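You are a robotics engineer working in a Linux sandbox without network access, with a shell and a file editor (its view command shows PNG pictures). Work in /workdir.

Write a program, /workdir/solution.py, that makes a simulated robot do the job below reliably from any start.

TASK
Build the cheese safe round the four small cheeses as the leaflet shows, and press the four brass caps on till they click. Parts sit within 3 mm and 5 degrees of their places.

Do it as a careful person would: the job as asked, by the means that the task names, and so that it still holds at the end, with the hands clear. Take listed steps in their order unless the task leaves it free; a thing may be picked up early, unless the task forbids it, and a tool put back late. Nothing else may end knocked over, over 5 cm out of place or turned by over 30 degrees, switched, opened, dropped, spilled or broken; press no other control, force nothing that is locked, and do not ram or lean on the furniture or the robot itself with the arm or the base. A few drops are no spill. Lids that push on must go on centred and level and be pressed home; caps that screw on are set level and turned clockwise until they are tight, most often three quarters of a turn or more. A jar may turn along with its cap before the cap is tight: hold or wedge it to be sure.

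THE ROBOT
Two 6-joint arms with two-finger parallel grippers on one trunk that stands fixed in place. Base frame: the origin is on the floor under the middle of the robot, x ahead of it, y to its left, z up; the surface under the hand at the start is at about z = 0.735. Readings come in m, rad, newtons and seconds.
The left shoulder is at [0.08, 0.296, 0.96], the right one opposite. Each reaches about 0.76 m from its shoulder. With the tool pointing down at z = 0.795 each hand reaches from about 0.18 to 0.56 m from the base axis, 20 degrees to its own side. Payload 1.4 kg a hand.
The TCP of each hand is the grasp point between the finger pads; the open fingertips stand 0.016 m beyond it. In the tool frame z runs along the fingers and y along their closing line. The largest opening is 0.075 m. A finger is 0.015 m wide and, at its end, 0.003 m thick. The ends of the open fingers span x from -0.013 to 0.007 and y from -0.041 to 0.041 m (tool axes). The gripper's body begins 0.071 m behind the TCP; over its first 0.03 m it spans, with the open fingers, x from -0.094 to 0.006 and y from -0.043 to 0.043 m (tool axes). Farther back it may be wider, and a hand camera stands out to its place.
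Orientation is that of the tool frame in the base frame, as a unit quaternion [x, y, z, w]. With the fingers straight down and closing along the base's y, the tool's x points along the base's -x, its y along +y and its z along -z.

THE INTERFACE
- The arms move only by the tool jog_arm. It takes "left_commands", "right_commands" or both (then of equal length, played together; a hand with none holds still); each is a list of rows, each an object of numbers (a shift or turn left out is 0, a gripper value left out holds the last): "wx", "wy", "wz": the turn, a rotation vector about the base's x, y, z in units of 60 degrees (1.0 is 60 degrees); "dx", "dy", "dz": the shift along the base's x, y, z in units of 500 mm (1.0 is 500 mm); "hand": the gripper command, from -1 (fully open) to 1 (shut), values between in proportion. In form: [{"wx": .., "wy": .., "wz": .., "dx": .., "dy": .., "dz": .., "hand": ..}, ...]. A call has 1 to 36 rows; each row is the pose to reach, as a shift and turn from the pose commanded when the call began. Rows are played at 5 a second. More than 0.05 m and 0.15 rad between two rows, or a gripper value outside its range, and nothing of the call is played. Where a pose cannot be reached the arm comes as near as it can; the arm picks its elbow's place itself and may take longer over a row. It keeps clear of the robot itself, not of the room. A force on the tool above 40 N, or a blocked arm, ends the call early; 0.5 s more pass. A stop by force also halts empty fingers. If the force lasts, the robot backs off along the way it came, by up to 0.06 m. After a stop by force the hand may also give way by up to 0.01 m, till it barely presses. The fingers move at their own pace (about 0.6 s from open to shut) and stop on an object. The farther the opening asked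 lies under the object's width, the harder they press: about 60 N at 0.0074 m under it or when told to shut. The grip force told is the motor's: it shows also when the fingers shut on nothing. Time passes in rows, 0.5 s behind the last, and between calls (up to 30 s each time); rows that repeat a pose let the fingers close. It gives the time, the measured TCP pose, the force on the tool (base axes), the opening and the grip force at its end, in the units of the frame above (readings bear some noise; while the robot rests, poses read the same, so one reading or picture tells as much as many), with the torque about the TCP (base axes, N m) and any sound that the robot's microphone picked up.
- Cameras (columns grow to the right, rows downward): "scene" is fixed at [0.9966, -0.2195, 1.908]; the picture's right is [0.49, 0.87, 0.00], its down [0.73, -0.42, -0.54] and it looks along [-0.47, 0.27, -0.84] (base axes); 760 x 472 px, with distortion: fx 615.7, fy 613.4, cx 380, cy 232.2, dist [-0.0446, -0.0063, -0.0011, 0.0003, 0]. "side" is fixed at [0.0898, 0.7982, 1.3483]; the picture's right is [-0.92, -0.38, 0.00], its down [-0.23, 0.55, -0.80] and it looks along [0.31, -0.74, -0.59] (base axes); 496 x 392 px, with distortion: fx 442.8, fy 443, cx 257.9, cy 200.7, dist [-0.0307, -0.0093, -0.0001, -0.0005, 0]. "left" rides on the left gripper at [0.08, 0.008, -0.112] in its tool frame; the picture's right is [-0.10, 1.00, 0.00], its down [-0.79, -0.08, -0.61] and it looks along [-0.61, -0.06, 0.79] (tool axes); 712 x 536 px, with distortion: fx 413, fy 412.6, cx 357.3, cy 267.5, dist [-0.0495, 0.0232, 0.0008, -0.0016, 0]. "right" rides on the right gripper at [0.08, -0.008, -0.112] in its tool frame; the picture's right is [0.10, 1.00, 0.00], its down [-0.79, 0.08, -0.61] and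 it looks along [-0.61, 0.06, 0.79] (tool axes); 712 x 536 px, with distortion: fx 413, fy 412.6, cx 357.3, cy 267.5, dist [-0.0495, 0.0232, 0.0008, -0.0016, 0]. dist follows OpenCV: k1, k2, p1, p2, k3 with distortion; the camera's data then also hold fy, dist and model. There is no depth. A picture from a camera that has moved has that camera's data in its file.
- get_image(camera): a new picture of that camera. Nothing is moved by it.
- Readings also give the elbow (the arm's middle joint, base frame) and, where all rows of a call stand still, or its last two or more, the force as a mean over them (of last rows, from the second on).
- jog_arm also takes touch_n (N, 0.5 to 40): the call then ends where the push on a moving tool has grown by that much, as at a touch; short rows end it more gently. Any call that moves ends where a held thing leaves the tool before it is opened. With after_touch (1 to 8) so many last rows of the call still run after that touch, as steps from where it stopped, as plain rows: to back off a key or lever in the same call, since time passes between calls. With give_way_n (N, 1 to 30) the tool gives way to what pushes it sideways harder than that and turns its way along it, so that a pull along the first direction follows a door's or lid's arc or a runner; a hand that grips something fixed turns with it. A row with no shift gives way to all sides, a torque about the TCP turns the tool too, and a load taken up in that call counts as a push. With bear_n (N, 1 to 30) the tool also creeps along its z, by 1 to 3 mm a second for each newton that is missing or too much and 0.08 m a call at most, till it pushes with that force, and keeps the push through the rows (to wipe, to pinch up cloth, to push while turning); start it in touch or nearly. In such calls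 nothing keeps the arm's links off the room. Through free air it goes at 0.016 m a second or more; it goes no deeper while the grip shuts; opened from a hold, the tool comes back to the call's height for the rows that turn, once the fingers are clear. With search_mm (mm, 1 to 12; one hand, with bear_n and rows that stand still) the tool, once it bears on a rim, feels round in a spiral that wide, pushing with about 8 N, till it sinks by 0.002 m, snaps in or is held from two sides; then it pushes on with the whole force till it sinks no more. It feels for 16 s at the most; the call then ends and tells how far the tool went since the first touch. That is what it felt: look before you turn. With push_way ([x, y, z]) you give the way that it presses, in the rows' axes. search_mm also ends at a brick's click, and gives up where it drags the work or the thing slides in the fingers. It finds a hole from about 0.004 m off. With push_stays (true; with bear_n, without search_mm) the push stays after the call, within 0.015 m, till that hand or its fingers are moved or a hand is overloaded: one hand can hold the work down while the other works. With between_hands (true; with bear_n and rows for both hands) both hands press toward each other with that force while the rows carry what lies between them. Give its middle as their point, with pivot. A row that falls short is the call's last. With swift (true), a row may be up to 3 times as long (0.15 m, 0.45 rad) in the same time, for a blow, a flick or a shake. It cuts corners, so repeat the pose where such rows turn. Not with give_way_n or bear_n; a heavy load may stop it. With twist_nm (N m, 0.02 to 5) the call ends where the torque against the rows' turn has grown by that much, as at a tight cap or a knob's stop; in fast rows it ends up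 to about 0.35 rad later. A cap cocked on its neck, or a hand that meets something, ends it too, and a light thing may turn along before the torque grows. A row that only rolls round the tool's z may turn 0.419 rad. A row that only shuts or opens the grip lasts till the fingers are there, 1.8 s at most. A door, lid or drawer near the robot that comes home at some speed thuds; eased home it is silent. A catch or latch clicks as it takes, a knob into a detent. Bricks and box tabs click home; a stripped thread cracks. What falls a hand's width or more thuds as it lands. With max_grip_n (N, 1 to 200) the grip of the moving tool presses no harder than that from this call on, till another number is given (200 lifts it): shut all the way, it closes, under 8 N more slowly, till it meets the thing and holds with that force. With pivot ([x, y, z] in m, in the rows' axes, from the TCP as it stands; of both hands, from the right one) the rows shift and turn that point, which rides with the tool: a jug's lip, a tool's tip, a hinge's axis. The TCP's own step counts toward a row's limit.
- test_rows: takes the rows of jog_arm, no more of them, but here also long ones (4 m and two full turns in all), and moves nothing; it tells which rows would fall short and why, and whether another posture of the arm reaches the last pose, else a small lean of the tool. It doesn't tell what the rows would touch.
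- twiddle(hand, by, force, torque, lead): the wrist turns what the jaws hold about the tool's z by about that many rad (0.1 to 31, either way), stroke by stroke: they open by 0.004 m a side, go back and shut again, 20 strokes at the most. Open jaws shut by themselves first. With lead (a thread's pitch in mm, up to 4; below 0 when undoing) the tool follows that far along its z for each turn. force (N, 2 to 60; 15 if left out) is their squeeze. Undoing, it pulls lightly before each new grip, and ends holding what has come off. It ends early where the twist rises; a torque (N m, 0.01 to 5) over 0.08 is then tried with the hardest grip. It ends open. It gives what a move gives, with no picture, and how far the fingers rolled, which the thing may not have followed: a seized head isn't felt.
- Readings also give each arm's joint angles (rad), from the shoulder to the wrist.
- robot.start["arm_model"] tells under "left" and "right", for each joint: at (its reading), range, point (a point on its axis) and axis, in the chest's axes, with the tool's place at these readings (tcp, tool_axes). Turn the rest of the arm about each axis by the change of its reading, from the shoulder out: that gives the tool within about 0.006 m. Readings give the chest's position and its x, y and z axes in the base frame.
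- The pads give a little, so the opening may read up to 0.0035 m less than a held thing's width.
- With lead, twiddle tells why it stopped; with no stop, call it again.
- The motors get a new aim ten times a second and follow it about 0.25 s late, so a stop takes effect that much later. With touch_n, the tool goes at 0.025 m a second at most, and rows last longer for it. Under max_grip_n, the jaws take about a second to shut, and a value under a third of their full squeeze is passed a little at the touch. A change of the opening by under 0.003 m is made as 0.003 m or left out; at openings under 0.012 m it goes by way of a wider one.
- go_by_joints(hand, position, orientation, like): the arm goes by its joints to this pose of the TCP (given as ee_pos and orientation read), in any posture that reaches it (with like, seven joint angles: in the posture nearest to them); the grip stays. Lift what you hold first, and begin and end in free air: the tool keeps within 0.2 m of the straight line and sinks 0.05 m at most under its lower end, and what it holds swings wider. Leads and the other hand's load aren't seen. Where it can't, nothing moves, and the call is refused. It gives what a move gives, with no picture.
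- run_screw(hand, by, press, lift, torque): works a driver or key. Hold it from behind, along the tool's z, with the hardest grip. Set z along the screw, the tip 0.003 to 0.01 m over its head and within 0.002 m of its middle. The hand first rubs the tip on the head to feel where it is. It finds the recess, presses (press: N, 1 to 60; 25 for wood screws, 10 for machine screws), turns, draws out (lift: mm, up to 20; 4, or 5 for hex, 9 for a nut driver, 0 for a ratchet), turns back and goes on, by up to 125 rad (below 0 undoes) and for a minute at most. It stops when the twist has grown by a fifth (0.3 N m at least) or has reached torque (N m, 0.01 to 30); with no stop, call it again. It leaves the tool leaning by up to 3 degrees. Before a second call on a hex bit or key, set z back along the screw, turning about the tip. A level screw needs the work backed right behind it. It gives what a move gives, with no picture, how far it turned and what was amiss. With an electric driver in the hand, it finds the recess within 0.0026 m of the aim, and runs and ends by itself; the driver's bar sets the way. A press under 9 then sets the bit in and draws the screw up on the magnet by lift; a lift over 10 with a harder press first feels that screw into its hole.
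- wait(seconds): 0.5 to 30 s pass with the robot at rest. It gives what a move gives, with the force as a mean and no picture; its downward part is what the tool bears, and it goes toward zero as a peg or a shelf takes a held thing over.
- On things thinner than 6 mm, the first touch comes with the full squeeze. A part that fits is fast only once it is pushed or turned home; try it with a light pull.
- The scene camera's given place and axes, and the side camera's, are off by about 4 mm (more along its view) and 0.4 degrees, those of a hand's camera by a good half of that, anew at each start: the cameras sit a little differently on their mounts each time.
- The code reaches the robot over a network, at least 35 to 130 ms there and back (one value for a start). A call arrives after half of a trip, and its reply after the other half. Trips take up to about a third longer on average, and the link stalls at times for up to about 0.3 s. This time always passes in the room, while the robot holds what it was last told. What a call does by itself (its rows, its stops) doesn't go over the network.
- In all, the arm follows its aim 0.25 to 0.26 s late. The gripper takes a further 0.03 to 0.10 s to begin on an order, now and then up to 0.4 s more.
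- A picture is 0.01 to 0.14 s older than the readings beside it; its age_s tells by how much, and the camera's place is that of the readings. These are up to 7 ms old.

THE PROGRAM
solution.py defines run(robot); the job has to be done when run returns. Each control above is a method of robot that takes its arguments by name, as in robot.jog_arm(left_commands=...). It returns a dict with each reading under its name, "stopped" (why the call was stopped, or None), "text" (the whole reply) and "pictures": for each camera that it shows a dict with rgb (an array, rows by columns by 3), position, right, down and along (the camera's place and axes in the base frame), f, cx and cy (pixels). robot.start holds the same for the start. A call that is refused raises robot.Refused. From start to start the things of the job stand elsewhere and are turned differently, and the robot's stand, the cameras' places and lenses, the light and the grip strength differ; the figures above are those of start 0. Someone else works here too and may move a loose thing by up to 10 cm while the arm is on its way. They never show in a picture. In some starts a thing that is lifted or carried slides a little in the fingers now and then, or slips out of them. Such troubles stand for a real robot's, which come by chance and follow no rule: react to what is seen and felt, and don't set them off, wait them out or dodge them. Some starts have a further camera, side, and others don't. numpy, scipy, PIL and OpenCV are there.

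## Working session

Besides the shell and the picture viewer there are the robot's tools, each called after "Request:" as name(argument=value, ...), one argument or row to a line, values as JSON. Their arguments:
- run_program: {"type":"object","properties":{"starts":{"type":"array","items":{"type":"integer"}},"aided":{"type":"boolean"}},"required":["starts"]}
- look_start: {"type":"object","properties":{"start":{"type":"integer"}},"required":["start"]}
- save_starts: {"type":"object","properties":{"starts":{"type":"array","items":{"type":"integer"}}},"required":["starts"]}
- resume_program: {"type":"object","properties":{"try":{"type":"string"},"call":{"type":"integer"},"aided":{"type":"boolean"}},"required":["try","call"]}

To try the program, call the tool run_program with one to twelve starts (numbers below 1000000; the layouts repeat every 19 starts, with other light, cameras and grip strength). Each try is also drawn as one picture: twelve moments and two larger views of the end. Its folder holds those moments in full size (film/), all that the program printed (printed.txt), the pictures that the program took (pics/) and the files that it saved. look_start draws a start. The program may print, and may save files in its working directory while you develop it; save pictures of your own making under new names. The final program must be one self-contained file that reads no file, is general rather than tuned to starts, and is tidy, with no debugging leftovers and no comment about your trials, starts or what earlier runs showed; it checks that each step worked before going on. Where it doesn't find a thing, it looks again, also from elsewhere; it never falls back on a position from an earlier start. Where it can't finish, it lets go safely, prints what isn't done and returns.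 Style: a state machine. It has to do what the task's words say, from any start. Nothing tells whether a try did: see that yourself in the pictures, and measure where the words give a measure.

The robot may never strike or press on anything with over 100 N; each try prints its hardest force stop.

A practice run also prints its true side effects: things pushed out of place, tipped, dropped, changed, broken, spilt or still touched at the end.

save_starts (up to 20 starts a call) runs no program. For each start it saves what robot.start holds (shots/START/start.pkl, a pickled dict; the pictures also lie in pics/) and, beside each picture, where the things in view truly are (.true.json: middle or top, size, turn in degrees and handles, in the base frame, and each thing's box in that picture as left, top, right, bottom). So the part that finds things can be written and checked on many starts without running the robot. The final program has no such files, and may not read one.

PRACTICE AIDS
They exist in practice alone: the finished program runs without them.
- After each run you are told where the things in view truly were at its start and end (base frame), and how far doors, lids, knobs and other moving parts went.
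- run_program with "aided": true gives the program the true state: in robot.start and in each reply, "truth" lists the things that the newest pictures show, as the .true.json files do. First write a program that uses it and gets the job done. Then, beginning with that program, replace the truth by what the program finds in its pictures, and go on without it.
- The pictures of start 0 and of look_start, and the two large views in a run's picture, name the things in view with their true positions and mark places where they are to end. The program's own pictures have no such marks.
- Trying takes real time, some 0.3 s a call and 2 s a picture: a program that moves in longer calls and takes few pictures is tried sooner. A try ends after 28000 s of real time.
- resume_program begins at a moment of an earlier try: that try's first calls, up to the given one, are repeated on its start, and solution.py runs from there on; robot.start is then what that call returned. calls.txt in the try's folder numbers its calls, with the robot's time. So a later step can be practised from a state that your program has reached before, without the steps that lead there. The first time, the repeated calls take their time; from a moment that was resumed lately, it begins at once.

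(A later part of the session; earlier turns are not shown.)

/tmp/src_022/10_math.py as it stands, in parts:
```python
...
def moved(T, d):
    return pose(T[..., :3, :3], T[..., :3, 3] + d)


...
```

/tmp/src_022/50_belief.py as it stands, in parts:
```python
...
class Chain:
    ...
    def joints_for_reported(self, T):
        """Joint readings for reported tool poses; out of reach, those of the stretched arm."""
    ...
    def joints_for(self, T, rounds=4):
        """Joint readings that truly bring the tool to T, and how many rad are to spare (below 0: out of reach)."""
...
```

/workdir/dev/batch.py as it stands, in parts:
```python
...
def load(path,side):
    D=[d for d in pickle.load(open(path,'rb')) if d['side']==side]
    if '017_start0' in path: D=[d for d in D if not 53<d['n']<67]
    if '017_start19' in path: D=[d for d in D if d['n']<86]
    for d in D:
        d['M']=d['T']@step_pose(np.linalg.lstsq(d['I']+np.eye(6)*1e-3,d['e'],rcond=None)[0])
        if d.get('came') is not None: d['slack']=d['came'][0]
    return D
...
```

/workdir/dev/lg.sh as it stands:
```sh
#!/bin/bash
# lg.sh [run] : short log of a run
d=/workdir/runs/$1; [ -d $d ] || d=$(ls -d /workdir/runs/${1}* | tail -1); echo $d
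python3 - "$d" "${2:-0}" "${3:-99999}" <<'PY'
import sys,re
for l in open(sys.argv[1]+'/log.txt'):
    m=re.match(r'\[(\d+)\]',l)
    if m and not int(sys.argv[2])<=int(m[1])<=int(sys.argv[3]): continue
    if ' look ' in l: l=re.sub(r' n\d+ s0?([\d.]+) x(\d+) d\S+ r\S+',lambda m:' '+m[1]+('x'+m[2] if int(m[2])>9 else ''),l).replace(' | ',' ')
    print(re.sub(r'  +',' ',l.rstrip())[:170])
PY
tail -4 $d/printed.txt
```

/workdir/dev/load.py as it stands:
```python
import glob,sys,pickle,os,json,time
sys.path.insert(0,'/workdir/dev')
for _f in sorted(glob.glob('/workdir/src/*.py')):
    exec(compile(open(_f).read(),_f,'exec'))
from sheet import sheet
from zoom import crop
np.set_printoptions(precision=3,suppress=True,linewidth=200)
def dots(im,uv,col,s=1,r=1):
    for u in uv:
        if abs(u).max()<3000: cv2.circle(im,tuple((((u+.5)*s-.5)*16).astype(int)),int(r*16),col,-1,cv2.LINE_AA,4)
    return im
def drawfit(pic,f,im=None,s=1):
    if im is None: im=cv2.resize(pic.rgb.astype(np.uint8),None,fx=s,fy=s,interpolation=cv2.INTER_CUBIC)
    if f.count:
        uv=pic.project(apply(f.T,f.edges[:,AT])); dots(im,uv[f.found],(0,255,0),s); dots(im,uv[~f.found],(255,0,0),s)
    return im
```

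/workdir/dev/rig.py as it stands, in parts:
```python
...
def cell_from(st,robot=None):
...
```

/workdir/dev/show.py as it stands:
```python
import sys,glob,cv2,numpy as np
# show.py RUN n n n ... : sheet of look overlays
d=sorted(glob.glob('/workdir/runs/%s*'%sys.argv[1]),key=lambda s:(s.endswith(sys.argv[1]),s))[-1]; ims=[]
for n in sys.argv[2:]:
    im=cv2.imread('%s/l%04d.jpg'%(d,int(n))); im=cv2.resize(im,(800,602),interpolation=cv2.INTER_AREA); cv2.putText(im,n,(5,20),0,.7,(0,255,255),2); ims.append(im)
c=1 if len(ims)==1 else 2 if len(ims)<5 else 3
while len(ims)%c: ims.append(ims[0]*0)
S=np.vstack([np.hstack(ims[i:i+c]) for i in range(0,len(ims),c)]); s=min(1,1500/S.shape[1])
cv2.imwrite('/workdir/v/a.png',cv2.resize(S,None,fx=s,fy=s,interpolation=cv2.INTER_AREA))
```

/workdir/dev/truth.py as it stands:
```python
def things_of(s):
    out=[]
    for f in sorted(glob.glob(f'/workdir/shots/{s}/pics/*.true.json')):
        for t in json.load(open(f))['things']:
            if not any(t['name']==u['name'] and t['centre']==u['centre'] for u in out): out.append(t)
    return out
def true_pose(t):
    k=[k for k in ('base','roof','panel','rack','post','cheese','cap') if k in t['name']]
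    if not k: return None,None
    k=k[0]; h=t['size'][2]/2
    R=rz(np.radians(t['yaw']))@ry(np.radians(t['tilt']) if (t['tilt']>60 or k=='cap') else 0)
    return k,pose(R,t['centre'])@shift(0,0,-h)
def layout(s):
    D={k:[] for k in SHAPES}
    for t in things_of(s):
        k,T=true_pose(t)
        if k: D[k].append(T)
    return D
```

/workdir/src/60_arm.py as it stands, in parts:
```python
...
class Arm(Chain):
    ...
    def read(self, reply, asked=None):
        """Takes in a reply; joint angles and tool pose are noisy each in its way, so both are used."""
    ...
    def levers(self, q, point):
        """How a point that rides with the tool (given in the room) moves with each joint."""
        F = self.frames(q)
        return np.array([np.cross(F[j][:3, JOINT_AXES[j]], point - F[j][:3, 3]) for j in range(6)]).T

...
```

```bash
cd /workdir; f(){ dev/lg.sh $1 $2 $3 | grep -v "^TROUBLE\|^/\|^[0-9]" | cut -c1-${4:-130}; echo; }; f 023_start1 505 531 | grep -v look; f 023_start1 580 630 | grep  "clinch\|TROU\|grasp"; grep -h "move roof\|move cap" runs/023_*/log.txt | cut -c1-150; cat > dev/t5.py <<'E'
exec(open('/workdir/dev/rig.py').read())
S=collections.defaultdict(list)
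for f in sorted(glob.glob('runs/023_*/b0*.pkl')):
    st=pickle.load(open(f,'rb'))
    if st['extra']['state'] not in('lower','tuck','slot_in','carry'): continue
    cell=cell_from(st); arm=[a for a in cell.arms.values() if a.held]
    if not arm: continue
    arm=arm[0]; d=arm.q-arm.joints_for_reported(arm.aim)+arm.trim*0; u=arm.levers(arm.q,arm.held.middle)[2]/STIFFNESS
    S[arm.held.kind].append((d[1:5],u[1:5]))
for k,v in S.items():
    d=np.array([a for a,b in v]); u=np.array([b for a,b in v]); print(k,len(v),'w',round(-(d*u).sum()/(u*u).sum(),2),'per joint',-(d*u).sum(0)/(u*u).sum(0),'mean lag',d.mean(0)/DEG)
st=pickle.load(open('runs/023_start2/b0654.pkl','rb')); cell=cell_from(st); arm=cell.arms[st['extra']['now'][0]]
for h in (0,.02,.04): print(arm.side,arm.joints_for(moved(arm.T,UP*h)))
E
OMP_NUM_THREADS=1 python3 dev/t5.py; python3 dev/show.py 023_start2 641 642 647 653
```

```text
[507] offset [-0.36 -3.99 26.25 0.14 0.28 0. ] ERR 0.7 1.0 3.8 yaw 1.0 tilt 0.3/0.0
[508] offset [-0.08 -4.06 25.64 0.22 0.3 -0.06] ERR 1.0 0.9 3.1 yaw 0.9 tilt 0.4/0.0
[508] == lower
[513] offset [-1.22 -0.64 23.67 -0.28 0.16 -0.01] ERR 0.9 -0.5 2.2 yaw -0.0 tilt 0.3/0.0
[514] offset [-1.2 -0.64 23.67 -0.27 0.14 -0.02] ERR 0.9 -0.5 2.2 yaw -0.0 tilt 0.3/0.0
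[514] miss [-1.26 -0.7 -0. ] 0.7
[515] nod [-2.54 -0.46 -8.54] [ 2.51 2.16 -1.57]
[515] == press_home
[516] press [-2.4 -1.14 -0.93 -0.26 0.58 0.09] [0.08 0.04 7.03]
[518] offset [ 0.48 0.01 1.49 -0.01 0.38 0.11] ERR 0.6 0.0 1.0 yaw 0.1 tilt 0.4/0.0
[519] offset [ 0.49 -0.03 1.42 0.13 0.39 0.1 ] ERR 0.7 -0.1 0.9 yaw 0.1 tilt 0.4/0.0
[519] == release
[521] == inspect
[522] offset [ 0.65 -0.18 1.13 0.07 0.39 0.19] ERR 1.8 -0.2 0.6 yaw 0.2 tilt 0.4/0.0
[523] offset [ 0.57 -0.19 1.12 0.11 0.47 0.15] ERR 1.8 -0.2 0.6 yaw 0.2 tilt 0.5/0.0
[523] == choose
[523] move cap left 7.7 [0.57 0.04 0.74] [ 0.43 -0.14 0.74] Station tilt 40 40 [-8.29 1.98 3.56] 0.001
[523] == reach
[528] again cap [0.58 0.03 0.74]
[528] found cap [0.58 0.03 0.74] 1.12
[528] reach True True 1.7 6.2
[528] == grasp
[528] TROUBLE out of reach
[528] == recover
[529] == choose
[529] move cap right 7.5 [ 0.65 -0.19 0.74] [ 0.41 -0.16 0.74] Station tilt 28 28 [-12.58 2.89 6.01] 0.001
[529] == reach
[531] again cap [ 0.66 -0.18 0.74]
[531] found cap [ 0.58 -0.18 0.74] 1.28
[531] reach True True 73.0 54.3
[531] == choose
[531] move cap right 9.2 [ 0.59 -0.19 0.75] [0.51 0.11 0.89] Place tilt 20 75 [-12.05 1.81 11.33] 0.005
[531] == reach

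[587] grasp miss [-0.29 -0.67 -1.3 ] opening 16.6 53.6
[588] clinch 8 [-0.89 0.51 -1.71] [ 2.61 -1.06 9.01] False
[589] clinch 14 [-1.7 -0.32 -3.8 ] [-0.51 0.01 12.52] False
[590] clinch 20 [-2.42 0.29 -5.05] [-0.75 0.22 18.31] False
[591] clinch 26 [-5. 0.91 -7.88] [ 1.19 -0.2 23.99] False
[592] clinch 31 [ -5.86 1.74 -13.31] [ 2.09 -0.76 27.02] False
[596] TROUBLE the cap did not click
[596] == clinch
[596] clinch left 1.0744962466944437 19.999999999999993
[603] grasp miss [-0.38 -1.11 0.26] opening 16.6 52.6
[604] clinch 8 [-1.16 0.46 -1.71] [-1.9 1.24 7.23] False
[605] clinch 14 [-1.59 0.3 -2.65] [-1.69 0.69 11.86] False
[606] clinch 20 [-2.3 0.59 -3.77] [ 0.72 -0.05 19.89] False
[607] clinch 26 [-4.92 1.5 -6.6 ] [ 0.76 -0.23 24.4 ] False
[608] clinch 31 [ -5.95 2.55 -12.7 ] [ 1.54 -0.84 27.54] False
[612] TROUBLE the cap did not click
[612] == clinch
[612] clinch right 3.8745505243002896 50.0
[622] grasp miss [-1.1 1.07 0.89] opening 16.3 52.8
[623] clinch 8 [-1.27 -0.37 -3.77] [1.28 1.38 8.64] False
[624] clinch 14 [-3.07 -0.24 -7.67] [-0.06 0.17 13.46] False
[625] clinch 20 [ -5.63 -0.79 -11.8 ] [ 0.82 0.9 17.88] False
[626] clinch 26 [ -7.5 -0.48 -16.48] [ 1.24 0.64 22.63] False
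[627] TROUBLE stopped in row 6 (right hand): the arm was blocked; the commanded pose is now the measured one
[630] == clinch
[630] clinch left 2.604828488969929 40.00000000000001
[515] move roof left 0.1 [ 0.34 -0.12  0.74] [0.44 0.13 0.87] Place tilt 10 10 [ 0.  0. 41.] 0.0
[548] move cap left 3.3 [ 0.54 -0.17  0.74] [0.5  0.2  0.88] Place tilt 52 40 [-10.74   1.2   15.89] 0.005
[490] move roof right 0.4 [ 0.32 -0.21  0.74] [0.44 0.04 0.87] Place tilt 20 20 [ 0.  0. 41.] 0.0
[523] move cap left 7.7 [0.57 0.04 0.74] [ 0.43 -0.14  0.74] Station tilt 40 40 [-8.29  1.98  3.56] 0.001
[529] move cap right 7.5 [ 0.65 -0.19  0.74] [ 0.41 -0.16  0.74] Station tilt 28 28 [-12.58   2.89   6.01] 0.001
[531] move cap right 9.2 [ 0.59 -0.19  0.75] [0.51 0.11 0.89] Place tilt 20 75 [-12.05   1.81  11.33] 0.005
[476] move roof right 0.5 [ 0.36 -0.18  0.74] [0.44 0.04 0.87] Place tilt 30 30 [ 0.  0. 41.] 0.0
[533] move cap left 2.9 [0.38 0.47 0.74] [ 0.51 -0.03  0.88] Place tilt 26 65 [-8.25  0.   12.8 ] 0.005
[539] move cap left 4.0 [0.47 0.48 0.74] [ 0.51 -0.03  0.88] Place tilt 47 45 [-11.32   1.32  15.36] 0.005
[558] move cap right 5.1 [ 0.6  -0.26  0.74] [ 0.41 -0.16  0.74] Station tilt 19 20 [-9.14  0.    5.92] 0.001
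[579] move cap right 6.7 [ 0.41 -0.16  0.74] [0.52 0.11 0.88] Place tilt 19 75 [-12.05   1.81  11.33] 0.005
[618] move roof right 1.0 [ 0.4  -0.25  0.74] [0.49 0.11 0.87] Place tilt 40 40 [ 0.  0. 41.] 0.0
[625] move roof right 1.0 [ 0.4  -0.25  0.74] [0.49 0.11 0.87] Place tilt 40 40 [ 0.  0. 41.] 0.0
rack 8 w 0.93 per joint [ 1.32 -0.55  1.17  0.7 ] mean lag [ 0.45 -0.06  0.16  0.02]
cheese 33 w 0.56 per joint [0.29 1.55 0.96 0.32] mean lag [ 0.13  0.25 -0.14 -0.  ]
post 32 w 0.55 per joint [ 0.61  1.16 -0.04  0.21] mean lag [ 0.18  0.22 -0.03  0.01]
panel 40 w 0.83 per joint [1.43 0.97 0.48 0.2 ] mean lag [ 0.41  0.2   0.01 -0.02]
roof 8 w 2.61 per joint [3.71 1.7  2.18 0.6 ] mean lag [ 1.14  0.38  0.58 -0.17]
cap 6 w 0.37 per joint [1.25 0.23 0.24 0.16] mean lag [0.46 0.1  0.04 0.13]
right (array([0.78, 1.18, 0.3 , 1.11, 0.09, 0.11]), np.float64(-0.09057492175474635))
right (array([ 0.78,  2.28, -2.02,  2.33,  0.09,  0.11]), np.float64(-2.405322158994575))
right (array([ 0.78,  2.22, -1.96,  2.34,  0.08,  0.11]), np.float64(-2.352440132981625))
```

View /workdir/v/a.png

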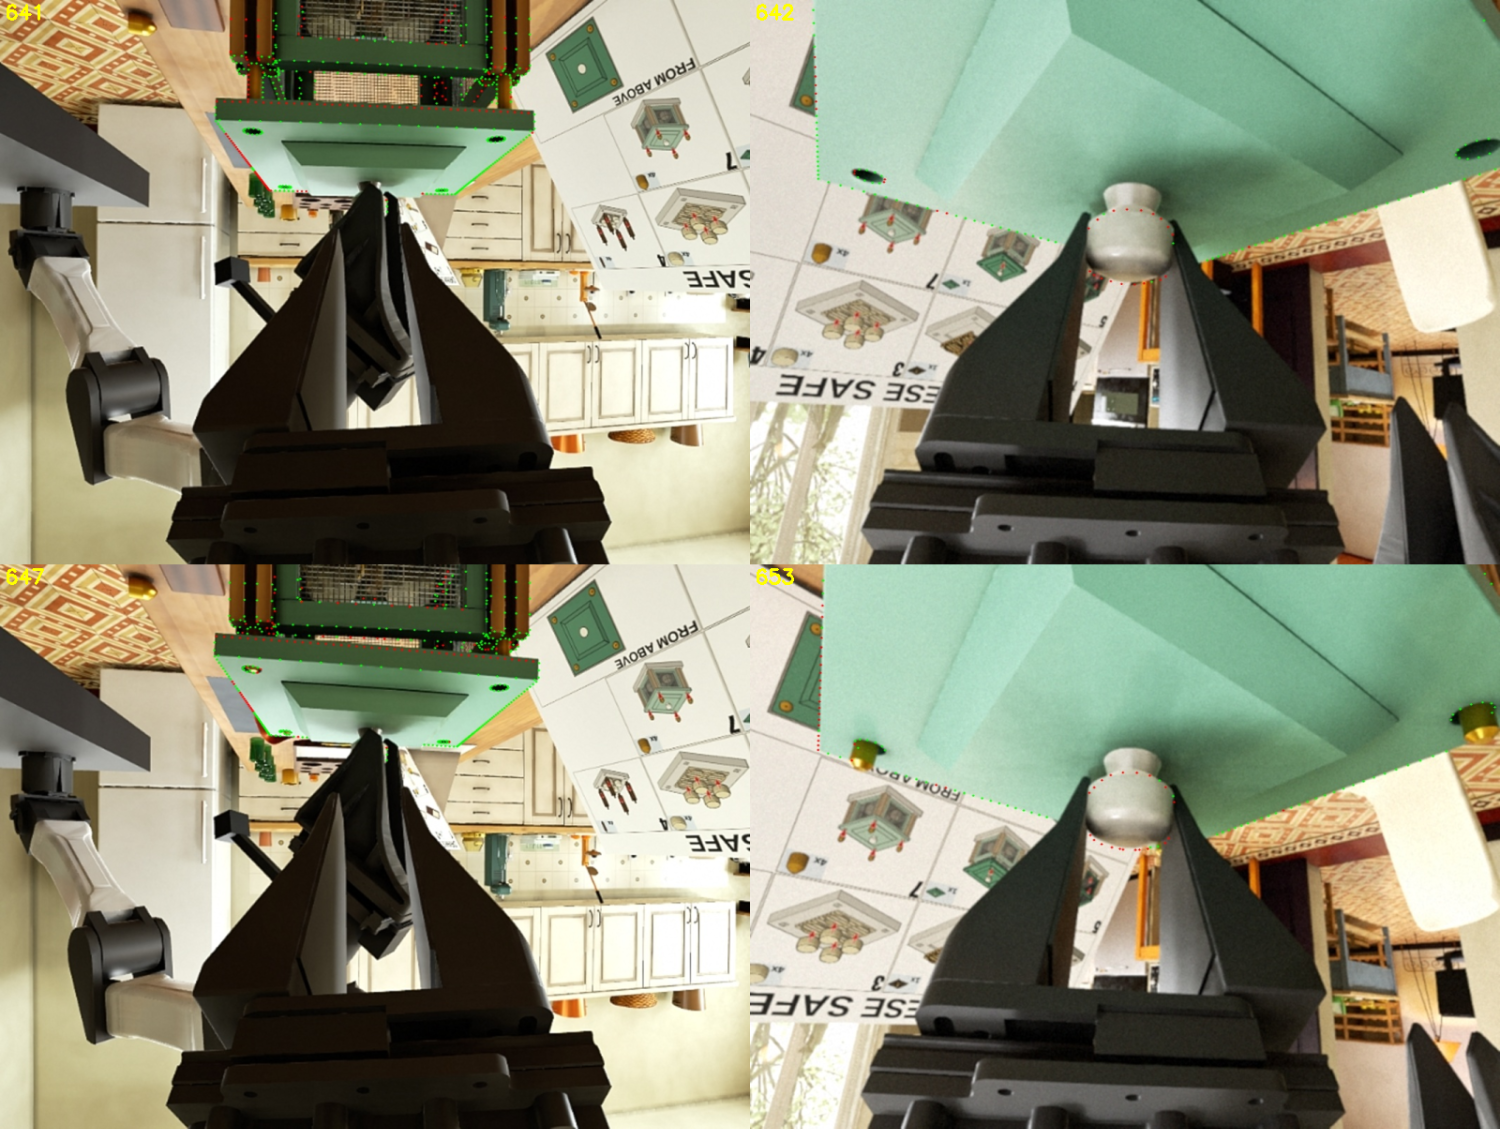

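```bash
cd /workdir; wc -l src/* dev/*.py; cat src/00_head* src/10_math* src/20_solids*
```

```text
    17 src/00_head.py
    99 src/10_math.py
   168 src/20_solids.py
   121 src/25_parts.py
    46 src/26_hand.py
    81 src/30_camera.py
   107 src/40_fit.py
    86 src/45_seek.py
   199 src/50_belief.py
   262 src/60_arm.py
   341 src/70_cell.py
   213 src/75_plan.py
   433 src/80_build.py
    55 dev/armfit.py
    45 dev/batch.py
    14 dev/calib.py
    29 dev/det.py
     9 dev/ed.py
    54 dev/edges.py
    14 dev/err.py
    50 dev/fake.py
    22 dev/feas.py
    66 dev/fingerfit.py
    45 dev/fit0.py
    22 dev/geom.py
    19 dev/kin_check.py
    75 dev/lib0.py
    16 dev/load.py
     9 dev/ortho.py
    43 dev/partfit.py
    10 dev/plot.py
   137 dev/rig.py
     9 dev/sheet.py
     9 dev/show.py
    12 dev/t.py
     3 dev/t2.py
    27 dev/t3.py
    18 dev/t4.py
    13 dev/t5.py
    18 dev/tmpmodels.py
    18 dev/truth.py
    13 dev/zoom.py
  3047 total
"""Build the little cheese safe: rack, cheeses, posts, panels, roof and caps, in the leaflet's order."""
import collections
import contextlib
import functools
import itertools

import cv2
import numpy as np
from scipy.spatial import ConvexHull
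from scipy.spatial.transform import Rotation

MM = 0.001
DEG = np.pi / 180
UP = np.array([0.0, 0.0, 1.0])
SIDES = ("left", "right")
TABLE = 0.735


# ---------------------------------------------------------------- rigid motions
# A pose is a 4 x 4 matrix. A small change of one is six numbers: a shift, then a turn.

def unit(v):
    v = np.asarray(v, float)
    return v / (np.linalg.norm(v, axis=-1, keepdims=True) + 1e-12)


def rot(v):
    return cv2.Rodrigues(np.asarray(v, float))[0]


def rotvec(R):
    return Rotation.from_matrix(R).as_rotvec()


def turn_about(axis, angle):
    """The turn about the x, y or z axis; for many angles, many turns."""
    i, j = (axis + 1) % 3, (axis + 2) % 3
    R = np.zeros(np.shape(angle) + (3, 3))
    R[..., axis, axis], R[..., i, i], R[..., j, j] = 1, np.cos(angle), np.cos(angle)
    R[..., j, i], R[..., i, j] = np.sin(angle), -np.sin(angle)
    return R


rx, ry, rz = (functools.partial(turn_about, axis) for axis in range(3))


def pose(R=None, p=(0, 0, 0)):
    R, p = np.eye(3) if R is None else R, np.asarray(p, float)
    T = np.zeros(np.broadcast_shapes(R.shape[:-2], p.shape[:-1]) + (4, 4))
    T[..., :3, :3], T[..., :3, 3], T[..., 3, 3] = R, p, 1
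    return T


def shift(x, y, z):
    return pose(None, (x, y, z))


def moved(T, d):
    return pose(T[..., :3, :3], T[..., :3, 3] + d)


def inv(T):
    R = np.swapaxes(T[..., :3, :3], -1, -2)
    return pose(R, -(R @ T[..., :3, 3:])[..., 0])


def apply(T, P):
    return np.asarray(P) @ np.swapaxes(T[..., :3, :3], -1, -2) + (T[:3, 3] if T.ndim == 2 else T[..., None, :3, 3])


def step_pose(d):
    return pose(rot(d[3:]), d[:3])


def pose_step(T):
    return np.r_[T[:3, 3], rotvec(T[:3, :3])]


def between(A, B, share):
    """The pose that share of the straight way from A to B."""
    turn = rot(rotvec(B[:3, :3] @ A[:3, :3].T) * share)
    return pose(turn @ A[:3, :3], A[:3, 3] + (B[:3, 3] - A[:3, 3]) * share)


def apart(A, B):
    """Distance and angle between two poses."""
    d = pose_step(inv(A) @ B)
    return np.linalg.norm(d[:3]), np.linalg.norm(d[3:])


def adjoint(T):
    """Carries a small change from the axes of T into the axes that T is given in."""
    R, (x, y, z) = T[:3, :3], T[:3, 3]
    A = np.zeros((6, 6))
    A[:3, :3] = A[3:, 3:] = R
    A[:3, 3:] = np.array([[0, -z, y], [z, 0, -x], [-y, x, 0]]) @ R
    return A


def spread(shifts, turns):
    """Covariance of a pose from its standard deviations in mm and degrees."""
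    return np.diag(np.r_[np.ones(3) * shifts * MM, np.ones(3) * turns * DEG] ** 2)


def heading(v):
    return np.arctan2(v[..., 1], v[..., 0])


def wrap(a, period=2 * np.pi):
    return (a + period / 2) % period - period / 2


def lean(T):
    """Angle between the z axis of a pose and the vertical."""
    return np.arccos(np.clip(T[..., 2, 2], -1, 1))


# ---------------------------------------------------------------- solids and edges

class Solid:
    """A convex body, kept as its corners and the planes of its faces."""

    def __init__(self, corners):
        self.corners = np.asarray(corners, float)
        planes = np.unique(np.round(ConvexHull(self.corners).equations, 6), axis=0)
        self.normals, self.offsets = planes[:, :3], planes[:, 3]
        self.middle = (self.corners.min(0) + self.corners.max(0)) / 2
        self.radius = np.linalg.norm(self.corners - self.middle, axis=1).max()

    def gap(self, P):
        """How far points lie outside (never more than truly); negative inside."""
        return (P @ self.normals.T + self.offsets).max(-1)

    def hides(self, eye, P, margin):
        """Which points have this body, grown by margin, between them and the eye."""
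        start = self.normals @ eye + self.offsets - margin
        rate = (P - eye) @ self.normals.T
        t = -start / np.where(np.abs(rate) < 1e-12, 1e-12, rate)
        enter = np.where(rate < 0, t, 0).max(1)
        return enter < np.minimum(np.where(rate >= 0, t, 1).min(1), 1)


def box(x, y, z):
    """A block from three ranges in mm; a single number is a half width about zero."""
    ranges = [(-v, v) if np.isscalar(v) else v for v in (x, y, z)]
    return Solid(np.array(list(itertools.product(*ranges))) * MM)


def drum(*rings, at=(0, 0), sides=12):
    """A turned body from (radius, height) pairs in mm."""
    a = np.arange(sides) * 2 * np.pi / sides
    return Solid(np.array([(at[0] + r * np.cos(t), at[1] + r * np.sin(t), z) for r, z in rings for t in a]) * MM)


# An edge sample is one row: its place, the edge's direction, the way into the face that it bounds,
# that face's normal (zero for an outline that is seen from all round) and the cue that it shows in.
AT, ALONG, INWARD, FACING, CUE = slice(0, 3), slice(3, 6), slice(6, 9), slice(9, 12), 12
WHITE, GREEN, LIGHT, BRASS, DARK, ANY = range(6)


def samples(P, along, inward, facing, cue):
    P = np.atleast_2d(P)
    parts = [np.broadcast_to(v, P.shape) for v in (P, unit(along), unit(inward), facing)]
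    return np.c_[np.hstack(parts), np.full(len(P), cue)]


def line(a, b, inward, facing, cue, pitch=5.0):
    """Samples along a straight edge, given in mm."""
    a, b = np.array(a, float), np.array(b, float)
    length = np.linalg.norm(b - a)
    end = min(0.25, 2.0 / length)
    t = np.linspace(end, 1 - end, max(2, int(length / pitch)))[:, None]
    return samples((a + (b - a) * t) * MM, b - a, inward, facing, cue)


CORNERS = np.array([(1, 1), (-1, 1), (-1, -1), (1, -1)])


def oblong(half_x, half_y, z, cue, at=(0, 0), hole=False, pitch=5.0):
    """Samples round a level rectangle that faces up, or round a hole in such a face."""
    K = np.c_[CORNERS * (half_x, half_y) + at, np.full(4, z)]
    return np.vstack([line(a, b, np.cross(UP, b - a) * (-1 if hole else 1), UP, cue, pitch)
                      for a, b in zip(K, np.roll(K, -1, 0))])


def circle(radius, z, cue, at=(0, 0), hole=False, count=16, facing=UP):
    a = (np.arange(count) + 0.5) * 2 * np.pi / count
    out = np.c_[np.cos(a), np.sin(a), 0 * a]
    return samples((out * radius + (*at, z)) * MM, np.cross(UP, out), out if hole else -out, facing, cue)



def rim(solid, eye, cue, pitch=4.0):
    """Samples along the outline that a convex body shows to an eye."""
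    view = unit(solid.middle - eye)
    across = unit(np.cross(view, np.eye(3)[np.abs(view).argmin()]))
    rays = solid.corners - eye
    flat = rays @ np.c_[across, np.cross(view, across)] / np.maximum(rays @ view, 1e-3)[:, None]
    K = solid.corners[cv2.convexHull((flat * 1000).astype(np.float32), returnPoints=False).ravel()]
    sides = np.roll(K, -1, 0) - K
    ends = np.r_[0, np.cumsum(np.linalg.norm(sides, axis=1))]
    s = np.linspace(0, ends[-1], max(24, int(ends[-1] / (pitch * MM))), endpoint=False) + 0.7 * MM
    k = np.minimum(np.searchsorted(ends, s, side="right") - 1, len(K) - 1)
    P = K[k] + unit(sides[k]) * (s - ends[k])[:, None]
    return samples(P, sides[k], solid.middle - P, (0, 0, 0), cue)


class Shape:
    """A part's look: solids that take up room and hide things, fixed edges, and bodies seen by their outline.
    An edge shows in green only where none of the painted solids lies behind it."""

    def __init__(self, solids, edges=(), rims=(), rough=0.0, painted=()):
        self.solids, self.rims, self.rough, self.painted = solids, rims, rough * MM, painted
        self.edges = np.vstack([np.zeros((0, 13)), *edges])
        corners = np.vstack([s.corners for s in solids])
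        self.low, self.high = corners.min(0), corners.max(0)
        self.middle, self.radius = (self.low + self.high) / 2, np.linalg.norm(self.high - self.low) / 2

    def hides(self, eye, P, margin):
        return np.any([s.hides(eye, P, margin) for s in self.solids], 0)

    def seen_from(self, eye):
        """The edges that an eye, given in the part's axes, could see if nothing else were there."""
        facing = self.edges[:, FACING]
        front = ((unit(eye - self.edges[:, AT]) * facing).sum(1) > 0.12) | ~facing.any(1)

        def backed(E, solids):
            behind = eye + (E[:, AT] - 0.5 * MM * E[:, INWARD] - eye) * 3
            return np.any([np.zeros(len(E), bool)] + [s.hides(eye, behind, 0) for s in solids], 0)

        E = np.vstack([self.edges[front]] + [rim(solid, eye, cue) for solid, cue in self.rims])
        E[backed(E, self.painted), CUE] = ANY
        return E[~self.hides(eye, E[:, AT], -0.3 * MM)]

    def gap(self, P, far):
        """How far points lie outside; beyond far, a rough answer is enough."""
        gap = np.linalg.norm(np.maximum(np.maximum(self.low - P, P - self.high), 0), axis=-1)
        near = gap < far
        if near.any():
            exact = np.min([s.gap(P[near]) for s in self.solids], 0)
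            gap[near] = np.where(gap[near] > 0, np.maximum(gap[near], exact), exact)
        return gap

    def balls(self):
        """Points all over its surface, as balls of no size."""
        grids = [np.linspace(a, b, int((b - a) / 0.012) + 2) for a, b in zip(self.low, self.high)]
        P = np.array(list(itertools.product(*grids)))
        gap = self.gap(P, 1)
        P = np.vstack([P[(gap < 1e-4) & (gap > -0.006)]] + [s.corners[::1 + len(s.corners) // 24] for s in self.solids])
        return np.c_[P, np.zeros(len(P))]


def placed(T, balls):
    P = apply(T, balls[:, :3])
    return np.concatenate([P, np.broadcast_to(balls[:, 3:], P.shape[:-1] + (1,))], -1)


def clearance(balls, obstacles, far=0.04):
    """For each set of balls, the least gap to the (pose, shape) obstacles, told up to far."""
    P, radius = balls[..., :3], balls[..., 3]
    low, high = (P - radius[..., None]).min(1), (P + radius[..., None]).max(1)
    least = np.full(len(balls), far)
    for T, shape in obstacles:
        middle, half = apply(T, shape.middle), np.abs(T[:3, :3]) @ (shape.high - shape.low) / 2 + far
        near = np.all((low < middle + half) & (high > middle - half), 1)
        if near.any():
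            gap = shape.gap(apply(inv(T), P[near]), far + radius[near]) - radius[near]
            least[near] = np.minimum(least[near], gap.min(1))
    return least


def hidden(blockers, P, margin=1.5 * MM):
    """Which points, given in a camera's axes, lie behind a blocker; each comes with the camera's pose in its axes."""
    out = np.zeros(len(P), bool)
    rays, ranges = unit(P), np.linalg.norm(P, axis=1)
    for T, shape in blockers:
        middle = apply(inv(T), shape.middle)
        nearest = rays * np.clip(rays @ middle, 0, ranges)[:, None]
        near = ~out & (np.linalg.norm(nearest - middle, axis=1) < shape.radius + margin)
        if near.any():
            short = P[near] - rays[near] * 2.5 * margin
            out[near] = shape.hides(T[:3, 3], apply(T, short), margin if shape.hides(T[:3, 3], T[None, :3, 3], margin)[0] == 0 else 0)
    return out
```

```bash
cd /workdir; cat src/25_parts* src/26_hand* src/30_camera*
```

```text
# ---------------------------------------------------------------- the kit
# Sizes are in mm. Each part's origin is the middle of its foot, with z up as it stands in the safe.

SOCKET, RING, RECESS, BASE_TOP, SHOULDER, POST_TOP, DECK = 70, 30, 7, 28, 15, 125, 9


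def carried(E, T):
    """Edge samples moved by a pose."""
    return np.c_[apply(T, E[:, AT]), (E[:, 3:CUE].reshape(-1, 3) @ T[:3, :3].T).reshape(-1, 9), E[:, CUE]]


def all_round(edges, turns=(0, 1, 2, 3)):
    """Edge samples repeated at quarter turns about z."""
    return [carried(np.vstack(edges), pose(rz(k * np.pi / 2))) for k in turns]


def base_shape():
    slab = Solid(np.array([(*(c * r), z) for c in CORNERS for r, z in ((88, 0), (90, 2.6), (90, 27.8), (89.8, BASE_TOP))]) * MM)
    sockets = [oblong(6.35, 6.35, BASE_TOP, WHITE, at=SOCKET * c, hole=True, pitch=2.5) for c in CORNERS]
    brim = line((90, -90, 27), (90, 90, 27), -UP, (1, 0, 0), DARK, 12)
    return Shape([box(90, 90, (0, BASE_TOP - RECESS))]
                 + [box(90, (56.5 * s, 90 * s), (0, BASE_TOP)) for s in (1, -1)]
                 + [box((56.5 * s, 90 * s), 90, (0, BASE_TOP)) for s in (1, -1)],
                 [oblong(56.5, 56.5, BASE_TOP, LIGHT, hole=True, pitch=7)] + sockets + all_round([brim]), [(slab, WHITE)])


def rack_shape():
    middles = np.arange(-5, 6) * 10.4
    slats = np.vstack([line((-55, y, DECK), (55, y, DECK), (0, -1, 0), UP, LIGHT if y < 55 else ANY, 9) for y in middles + 3.5])
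    slats = slats[np.abs(np.linalg.norm(np.abs(slats[:, :2]) / MM - RING, axis=1) - 23) > 5]
    ends = [line((55.6, y - 3, DECK), (55.6, y + 3, DECK), (-1, 0, 0), UP, ANY)[:1] for y in middles]
    out = circle(1 / MM, 0, BRASS, count=20)[:, AT]
    rings = [samples((out * r + (RING, RING, z)) * MM, np.cross(UP, out), out * (22.9 - r) + UP * (11.5 - z), out * side, BRASS)
             for r, z, side in ((23.8, DECK, 1), (22, 14, 1), (22, DECK, -1), (23.8, 14, -1))]
    peg = drum((7, DECK), (7, 46), (4.5, 49), sides=16)
    return Shape([box(55.5, 55.5, (0, DECK)), peg], all_round([slats] + ends, (0, 2)) + all_round(rings))


def cheese_shape(cue):
    body = drum((18.3, 0), (20.5, 8), (20.5, 18), (18.3, 26), sides=20)
    return Shape([body], [circle(18.2, 26, ANY, count=16)], [(body, cue)], rough=0.7)


def post_shape():
    out, edges = (1, 0, 0), [line((11, 11, SHOULDER), (11, 11, POST_TOP), (-1, -1, 0), (0, 0, 0), ANY, 8)]
    for s in (1, -1):
        edges += [line((11, 3.2 * s, SHOULDER), (11, 3.2 * s, POST_TOP), (0, s, 0), out, LIGHT, 8),
                  line((11, 3.2 * s, POST_TOP), (11, 11 * s, POST_TOP), (-1, 0, 0), UP, ANY),
                  line((11, 3.2 * s, POST_TOP), (6, 3.2 * s, POST_TOP), (0, s, 0), UP, ANY),
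                  line((11, 3.2 * s, SHOULDER), (11, 11 * s, SHOULDER), UP, out, ANY, 2.5)]
    pin = drum((3.9, POST_TOP), (3.9, 145.6), (1.8, 148), sides=16)
    return Shape([box(11, 11, (SHOULDER, POST_TOP)), box(6, 6, (0, SHOULDER)), pin], all_round(edges), [(pin, BRASS)])


def panel_shape():
    half, tip, top, edges = 58.25, 63.5, 109, []
    pane = np.array([(46.3, 6, 13.5), (46.3, 6, 96), (-46.3, 6, 96), (-46.3, 6, 13.5)])
    for s in (1, -1):
        face, end, back = np.array([0, s, 0]), np.array([1, 0, 0]), (0, -s, 0)
        edges += [line((0, 6 * s, top), (half, 6 * s, top), back, UP, GREEN, 7),
                  line((half, 6 * s, top), (half, 2 * s, top), -end, UP, GREEN),
                  line((0, 6 * s, 0), (half, 6 * s, 0), UP, face, GREEN, 7)]
        for x, y in ((half, 6 * s), (tip, 2.55 * s)):
            edges += [line((x, y, 5), (x, y, top - 5), *sides, GREEN, 11) for sides in ((back, end), (-end, face))]
    edges += [line(a, b, np.cross((0, 1, 0), b - a), (0, 1, 0), GREEN, 9) for a, b in zip(pane, np.roll(pane, -1, 0))]
    bars = [box(half, 6, (0, 13)), box(half, 6, (96, top))]
    bars += [box((a * s, b * s), thick, (0, top)) for s in (1, -1) for a, b, thick in ((46.3, half, 6), (half, tip, 2.55))]
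    return Shape(bars + [box(half, 0.2, (0, top))], all_round(edges, (0, 2)), painted=bars)


def roof_shape():
    hip = Solid(np.array([(*(c * r), z) for c in CORNERS for r, z in ((55, 10), (46, 21))]) * MM)
    knob = drum((10, 31), (13, 35), (13, 44), (11.5, 47), (6, 49), sides=20)
    holes = [circle(5.1, 10, LIGHT, at=SOCKET * c, hole=True, count=12) for c in CORNERS]
    plate, eaves = box(86.2, 86.2, (0, 10)), line((86.2, -86, 10), (86.2, 86, 10), -UP, (1, 0, 0), DARK, 10)
    return Shape([plate, hip, drum((8, 21), (8, 31)), knob], all_round([eaves]) + holes, [(plate, GREEN), (knob, WHITE)])


def cap_shape():
    body = drum((9, 0), (9, 15.4), (6.2, 20), (1, 24), sides=20)
    return Shape([body], [circle(4.4, 0, LIGHT, hole=True, count=10, facing=-UP)], [(body, BRASS)])


def leaflet_shape():
    """The card leans back from its lower edge, which runs along y."""
    corners = np.array([(0, 210, 5), (0, -210, 5), (149, -210, 262), (149, 210, 262)])
    card = Solid(np.vstack([corners, corners + (3, 0, -2)]) * MM)
    foot = box((0, 190), 210, (0, 3))
    struts = Solid(np.vstack([card.corners, foot.corners]) * (1, 0.5, 1))
    edges = [line(corners[k], corners[(k + 1) % 4], corners.mean(0) - corners[k], (0, 0, 0), ANY, 14) for k in (1, 2, 3)]
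    return Shape([card, foot, struts], edges + [oblong(95, 210, 3, WHITE, at=(95, 0), pitch=10)], rough=1.5)


def slab_shape(half_x, half_y, height):
    body = box(half_x, half_y, (0, height))
    return Shape([body], [], [(body, DARK)])


SHAPES = {"base": base_shape(), "roof": roof_shape(), "panel": panel_shape(), "rack": rack_shape(), "post": post_shape(),
          "cheese": cheese_shape(WHITE), "shaded cheese": cheese_shape(ANY), "cap": cap_shape(), "leaflet": leaflet_shape(),
          "stand": slab_shape(104, 25, 21), "holder": slab_shape(96, 75, 18)}
ROWS = {"stand": ("post", [shift(k * 0.052, 0, 0.006) for k in (-1.5, -0.5, 0.5, 1.5)]),
        "holder": ("panel", [pose(rz(np.pi / 2), (k * 0.05, 0, 0.0045)) for k in (-1.5, -0.5, 0.5, 1.5)])}


def joined(shape, parts):
    """One shape from a shape and the (pose, shape) parts that stand in it."""
    def moving(T, solid):
        return Solid(apply(T, solid.corners))

    parts = [(np.eye(4), shape), *parts]
    return Shape([moving(T, s) for T, part in parts for s in part.solids], [carried(part.edges, T) for T, part in parts],
                 [(moving(T, s), cue) for T, part in parts for s, cue in part.rims],
                 painted=[moving(T, s) for T, part in parts for s in part.painted])


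def row_shape(kind):
    """A stand or holder with its four parts in it."""
    return joined(SHAPES[kind], [(T, SHAPES[ROWS[kind][0]]) for T in ROWS[kind][1]])


# ---------------------------------------------------------------- the hand
# A finger's sections, in mm along the tool's z: its rear edge's x, and its inner and outer face's y from the pad.

FINGER = np.array([(15.2, -4.5, 0, 2.6), (11.3, -8, 0, 3.2), (1.5, -17, 0, 5), (-12.2, -29, 0.8, 7.4),
                   (-30, -45.4, 1.9, 14.8), (-44, -62, 2.5, 20.7), (-57, -94, 3, 25), (-71, -94, 3, 25)])
FINGER_FRONT, WIDEST = 6.5, 0.075
MOUNTS = {"left": pose(rot([-0.49668, -0.54725, 1.60188]), [0.0795, 0.0079, -0.1112]),
          "right": pose(rot([-0.53382, -0.48385, 1.41534]), [0.0795, -0.0077, -0.112])}


@functools.lru_cache(maxsize=None)
def hand_shape(opening_mm):
    """The gripper as it hides things from a camera, and the outline of its fingers."""
    solids, edges = [box((-95, 8), 50, (-110, -68)), box((-20, 9), 50, (-75, -56))], []
    for s in (1, -1):
        def at(x, y, z):
            return np.array([x, s * (opening_mm / 2 + y), z])
        for rows in (FINGER[:4], FINGER[3:6], FINGER[5:]):
            solids.append(Solid([at(x, y, z) * MM for z, rear, *faces in rows for x in (rear, FINGER_FRONT) for y in faces]))
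        for (z0, rear0, inner0, outer0), (z1, rear1, inner1, outer1) in zip(FINGER[:5], FINGER[1:6]):
            edges.append(line(at(FINGER_FRONT, outer0, z0), at(FINGER_FRONT, outer1, z1), (0, -s, 0), (0, 0, 0), DARK, 2.5))
            if z1 > -40:
                edges.append(line(at(rear0, inner0, z0), at(rear1, inner1, z1), (0, s, 0), (0, 0, 0), DARK, 3))
        edges.append(line(at(FINGER_FRONT, 0, 15), at(-4.5, 0, 15), (0, s, 0), (0, 0, 0), DARK, 2.5))
    return Shape(solids, edges)


@functools.lru_cache(maxsize=None)
def hand_balls(opening_mm):
    """The gripper and its camera as balls (x, y, z, radius), to keep them clear of things."""
    balls = []
    for z in (15.2, 10, 4, -3, -11, -20, -30, -42, -55, -68):
        rear, inner, outer = (np.interp(-z, -FINGER[:, 0], FINGER[:, k]) for k in (1, 2, 3))
        r = min((outer - inner) / 2, 7)
        for x in np.linspace(rear + r, FINGER_FRONT - r, int((FINGER_FRONT - rear) / (4 + r)) + 2):
            balls += [(x, s * (opening_mm / 2 + y), min(z, 15.2 - r), r) for s in (1, -1) for y in {inner + r, outer - r}]
    balls += [(x, y, -80, 13) for x in np.linspace(-82, -4, 5) for y in np.linspace(-36, 36, 5)]
    balls += [(-44, 0, z, 36) for z in (-110, -135, -160)]
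    balls += [(x, 0, -123, 10) for x in (0, 20, 40, 60)] + [(87, y, -122, 18) for y in (-9, 9)]
    return np.array(balls) * MM


LIMBS = [(1, Shape([box(45, 45, (-40, 310))])), (2, Shape([box(42, 42, (-45, 290))])), (3, Shape([box(38, 38, (-30, 110))])),
         (5, Shape([box(32, 32, (-20, 70))]))]

# ---------------------------------------------------------------- pictures

class Picture:
    """One picture with its lens, and the cue maps in which the parts' edges are sought."""

    def __init__(self, camera, data):
        self.camera = camera
        self.rgb = np.asarray(data["rgb"], np.float32)
        self.focal = np.array([data["f"], data.get("fy", data["f"])])
        self.centre = np.array([data["cx"], data["cy"]]) - 0.5
        self.dist = np.asarray(data.get("dist", np.zeros(5)), float)
        self.size = np.array(self.rgb.shape[1::-1])
        u, _, v = np.linalg.svd(np.array([data["right"], data["down"], data["along"]]).T)
        self.given = pose(u @ v, data["position"])
        self.maps = {}

    def project(self, P):
        xy = P[..., :2] / np.maximum(P[..., 2:], 1e-3)
        x, y = xy[..., 0], xy[..., 1]
        k1, k2, p1, p2 = self.dist[:4]
        r = np.minimum(x * x + y * y, 1.6)
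        gain = 1 + r * (k1 + k2 * r)
        bent = np.stack([x * gain + 2 * p1 * x * y + p2 * (r + 2 * x * x),
                         y * gain + 2 * p2 * x * y + p1 * (r + 2 * y * y)], -1)
        return bent * self.focal + self.centre

    def rays(self, uv):
        K = np.array([[self.focal[0], 0, self.centre[0]], [0, self.focal[1], self.centre[1]], [0, 0, 1]])
        xy = cv2.undistortPoints(np.asarray(uv, float).reshape(-1, 1, 2), K, self.dist).reshape(-1, 2)
        return np.c_[xy, np.ones(len(xy))]

    def shows(self, P, border=4):
        uv = self.project(P)
        return (P[..., 2] > 0.02) & np.all((uv > border) & (uv < self.size - 1 - border), -1)

    def cues(self, blur):
        """Maps in which a part stands out by about one from what is round it."""
        if blur not in self.maps:
            if blur == 0:
                r, g, b = cv2.split(np.log(cv2.GaussianBlur(self.rgb, (0, 0), 0.7) + 12))
                light = (r + g + b) / 3
                self.maps[0] = np.stack([b / 0.45, (g - r) / 0.3, light / 0.25,
                                         (0.3 * r + 0.7 * g - b) / 0.35, -light / 0.5, light / 0.2])
            else:
                self.maps[blur] = np.stack([cv2.GaussianBlur(m, (0, 0), blur) for m in self.cues(0)])
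        return self.maps[blur]

    def tints(self):
        """Maps, from 0 to 1, of how well each pixel has the kit's colours."""
        def above(x, width):
            return np.clip(0.5 + x / width, 0, 1)

        def blurred(image, width):
            return cv2.GaussianBlur(image, (0, 0), width)

        r, g, b = cv2.split(np.log(blurred(self.rgb, 0.7) + 12))
        red, yellow, light = r - g, g - b, (r + g + b) / 3
        grain = blurred(np.abs(light - blurred(light, 2)), 2.5)
        return np.stack([above(0.17 - red, 0.1) * above(red + 0.1, 0.08) * above(0.33 - yellow, 0.14) * above(light - 4.85, 0.5),
                         above(-0.1 - red, 0.1) * above(yellow + 0.03, 0.1),
                         above(yellow - 0.72, 0.3) * above(0.58 - red, 0.2),
                         above(4.4 - light, 0.5) * above(red - 0.15, 0.2),
                         above(grain - 0.06, 0.08) * blurred(above(yellow - 0.25, 0.2) * above(0.35 - red, 0.1), 2)])


def pick(image, uv):
    uv = uv.astype(np.float32)
    return cv2.remap(image, uv[..., 0], uv[..., 1], cv2.INTER_LINEAR, borderMode=cv2.BORDER_REPLICATE)


def contrast(maps, cue, inside, outside):
    """How well the cue maps step down from the inside points to the outside ones; edges run along axis 1."""
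    step = np.zeros(inside.shape[:2], np.float32)
    for c in np.unique(cue):
        own = cue == c
        d = pick(maps[c], inside[:, own]) - pick(maps[c], outside[:, own])
        step[:, own] = np.abs(d) * 0.7 if c == ANY else d
    return np.clip(step, -0.4, 1)
```

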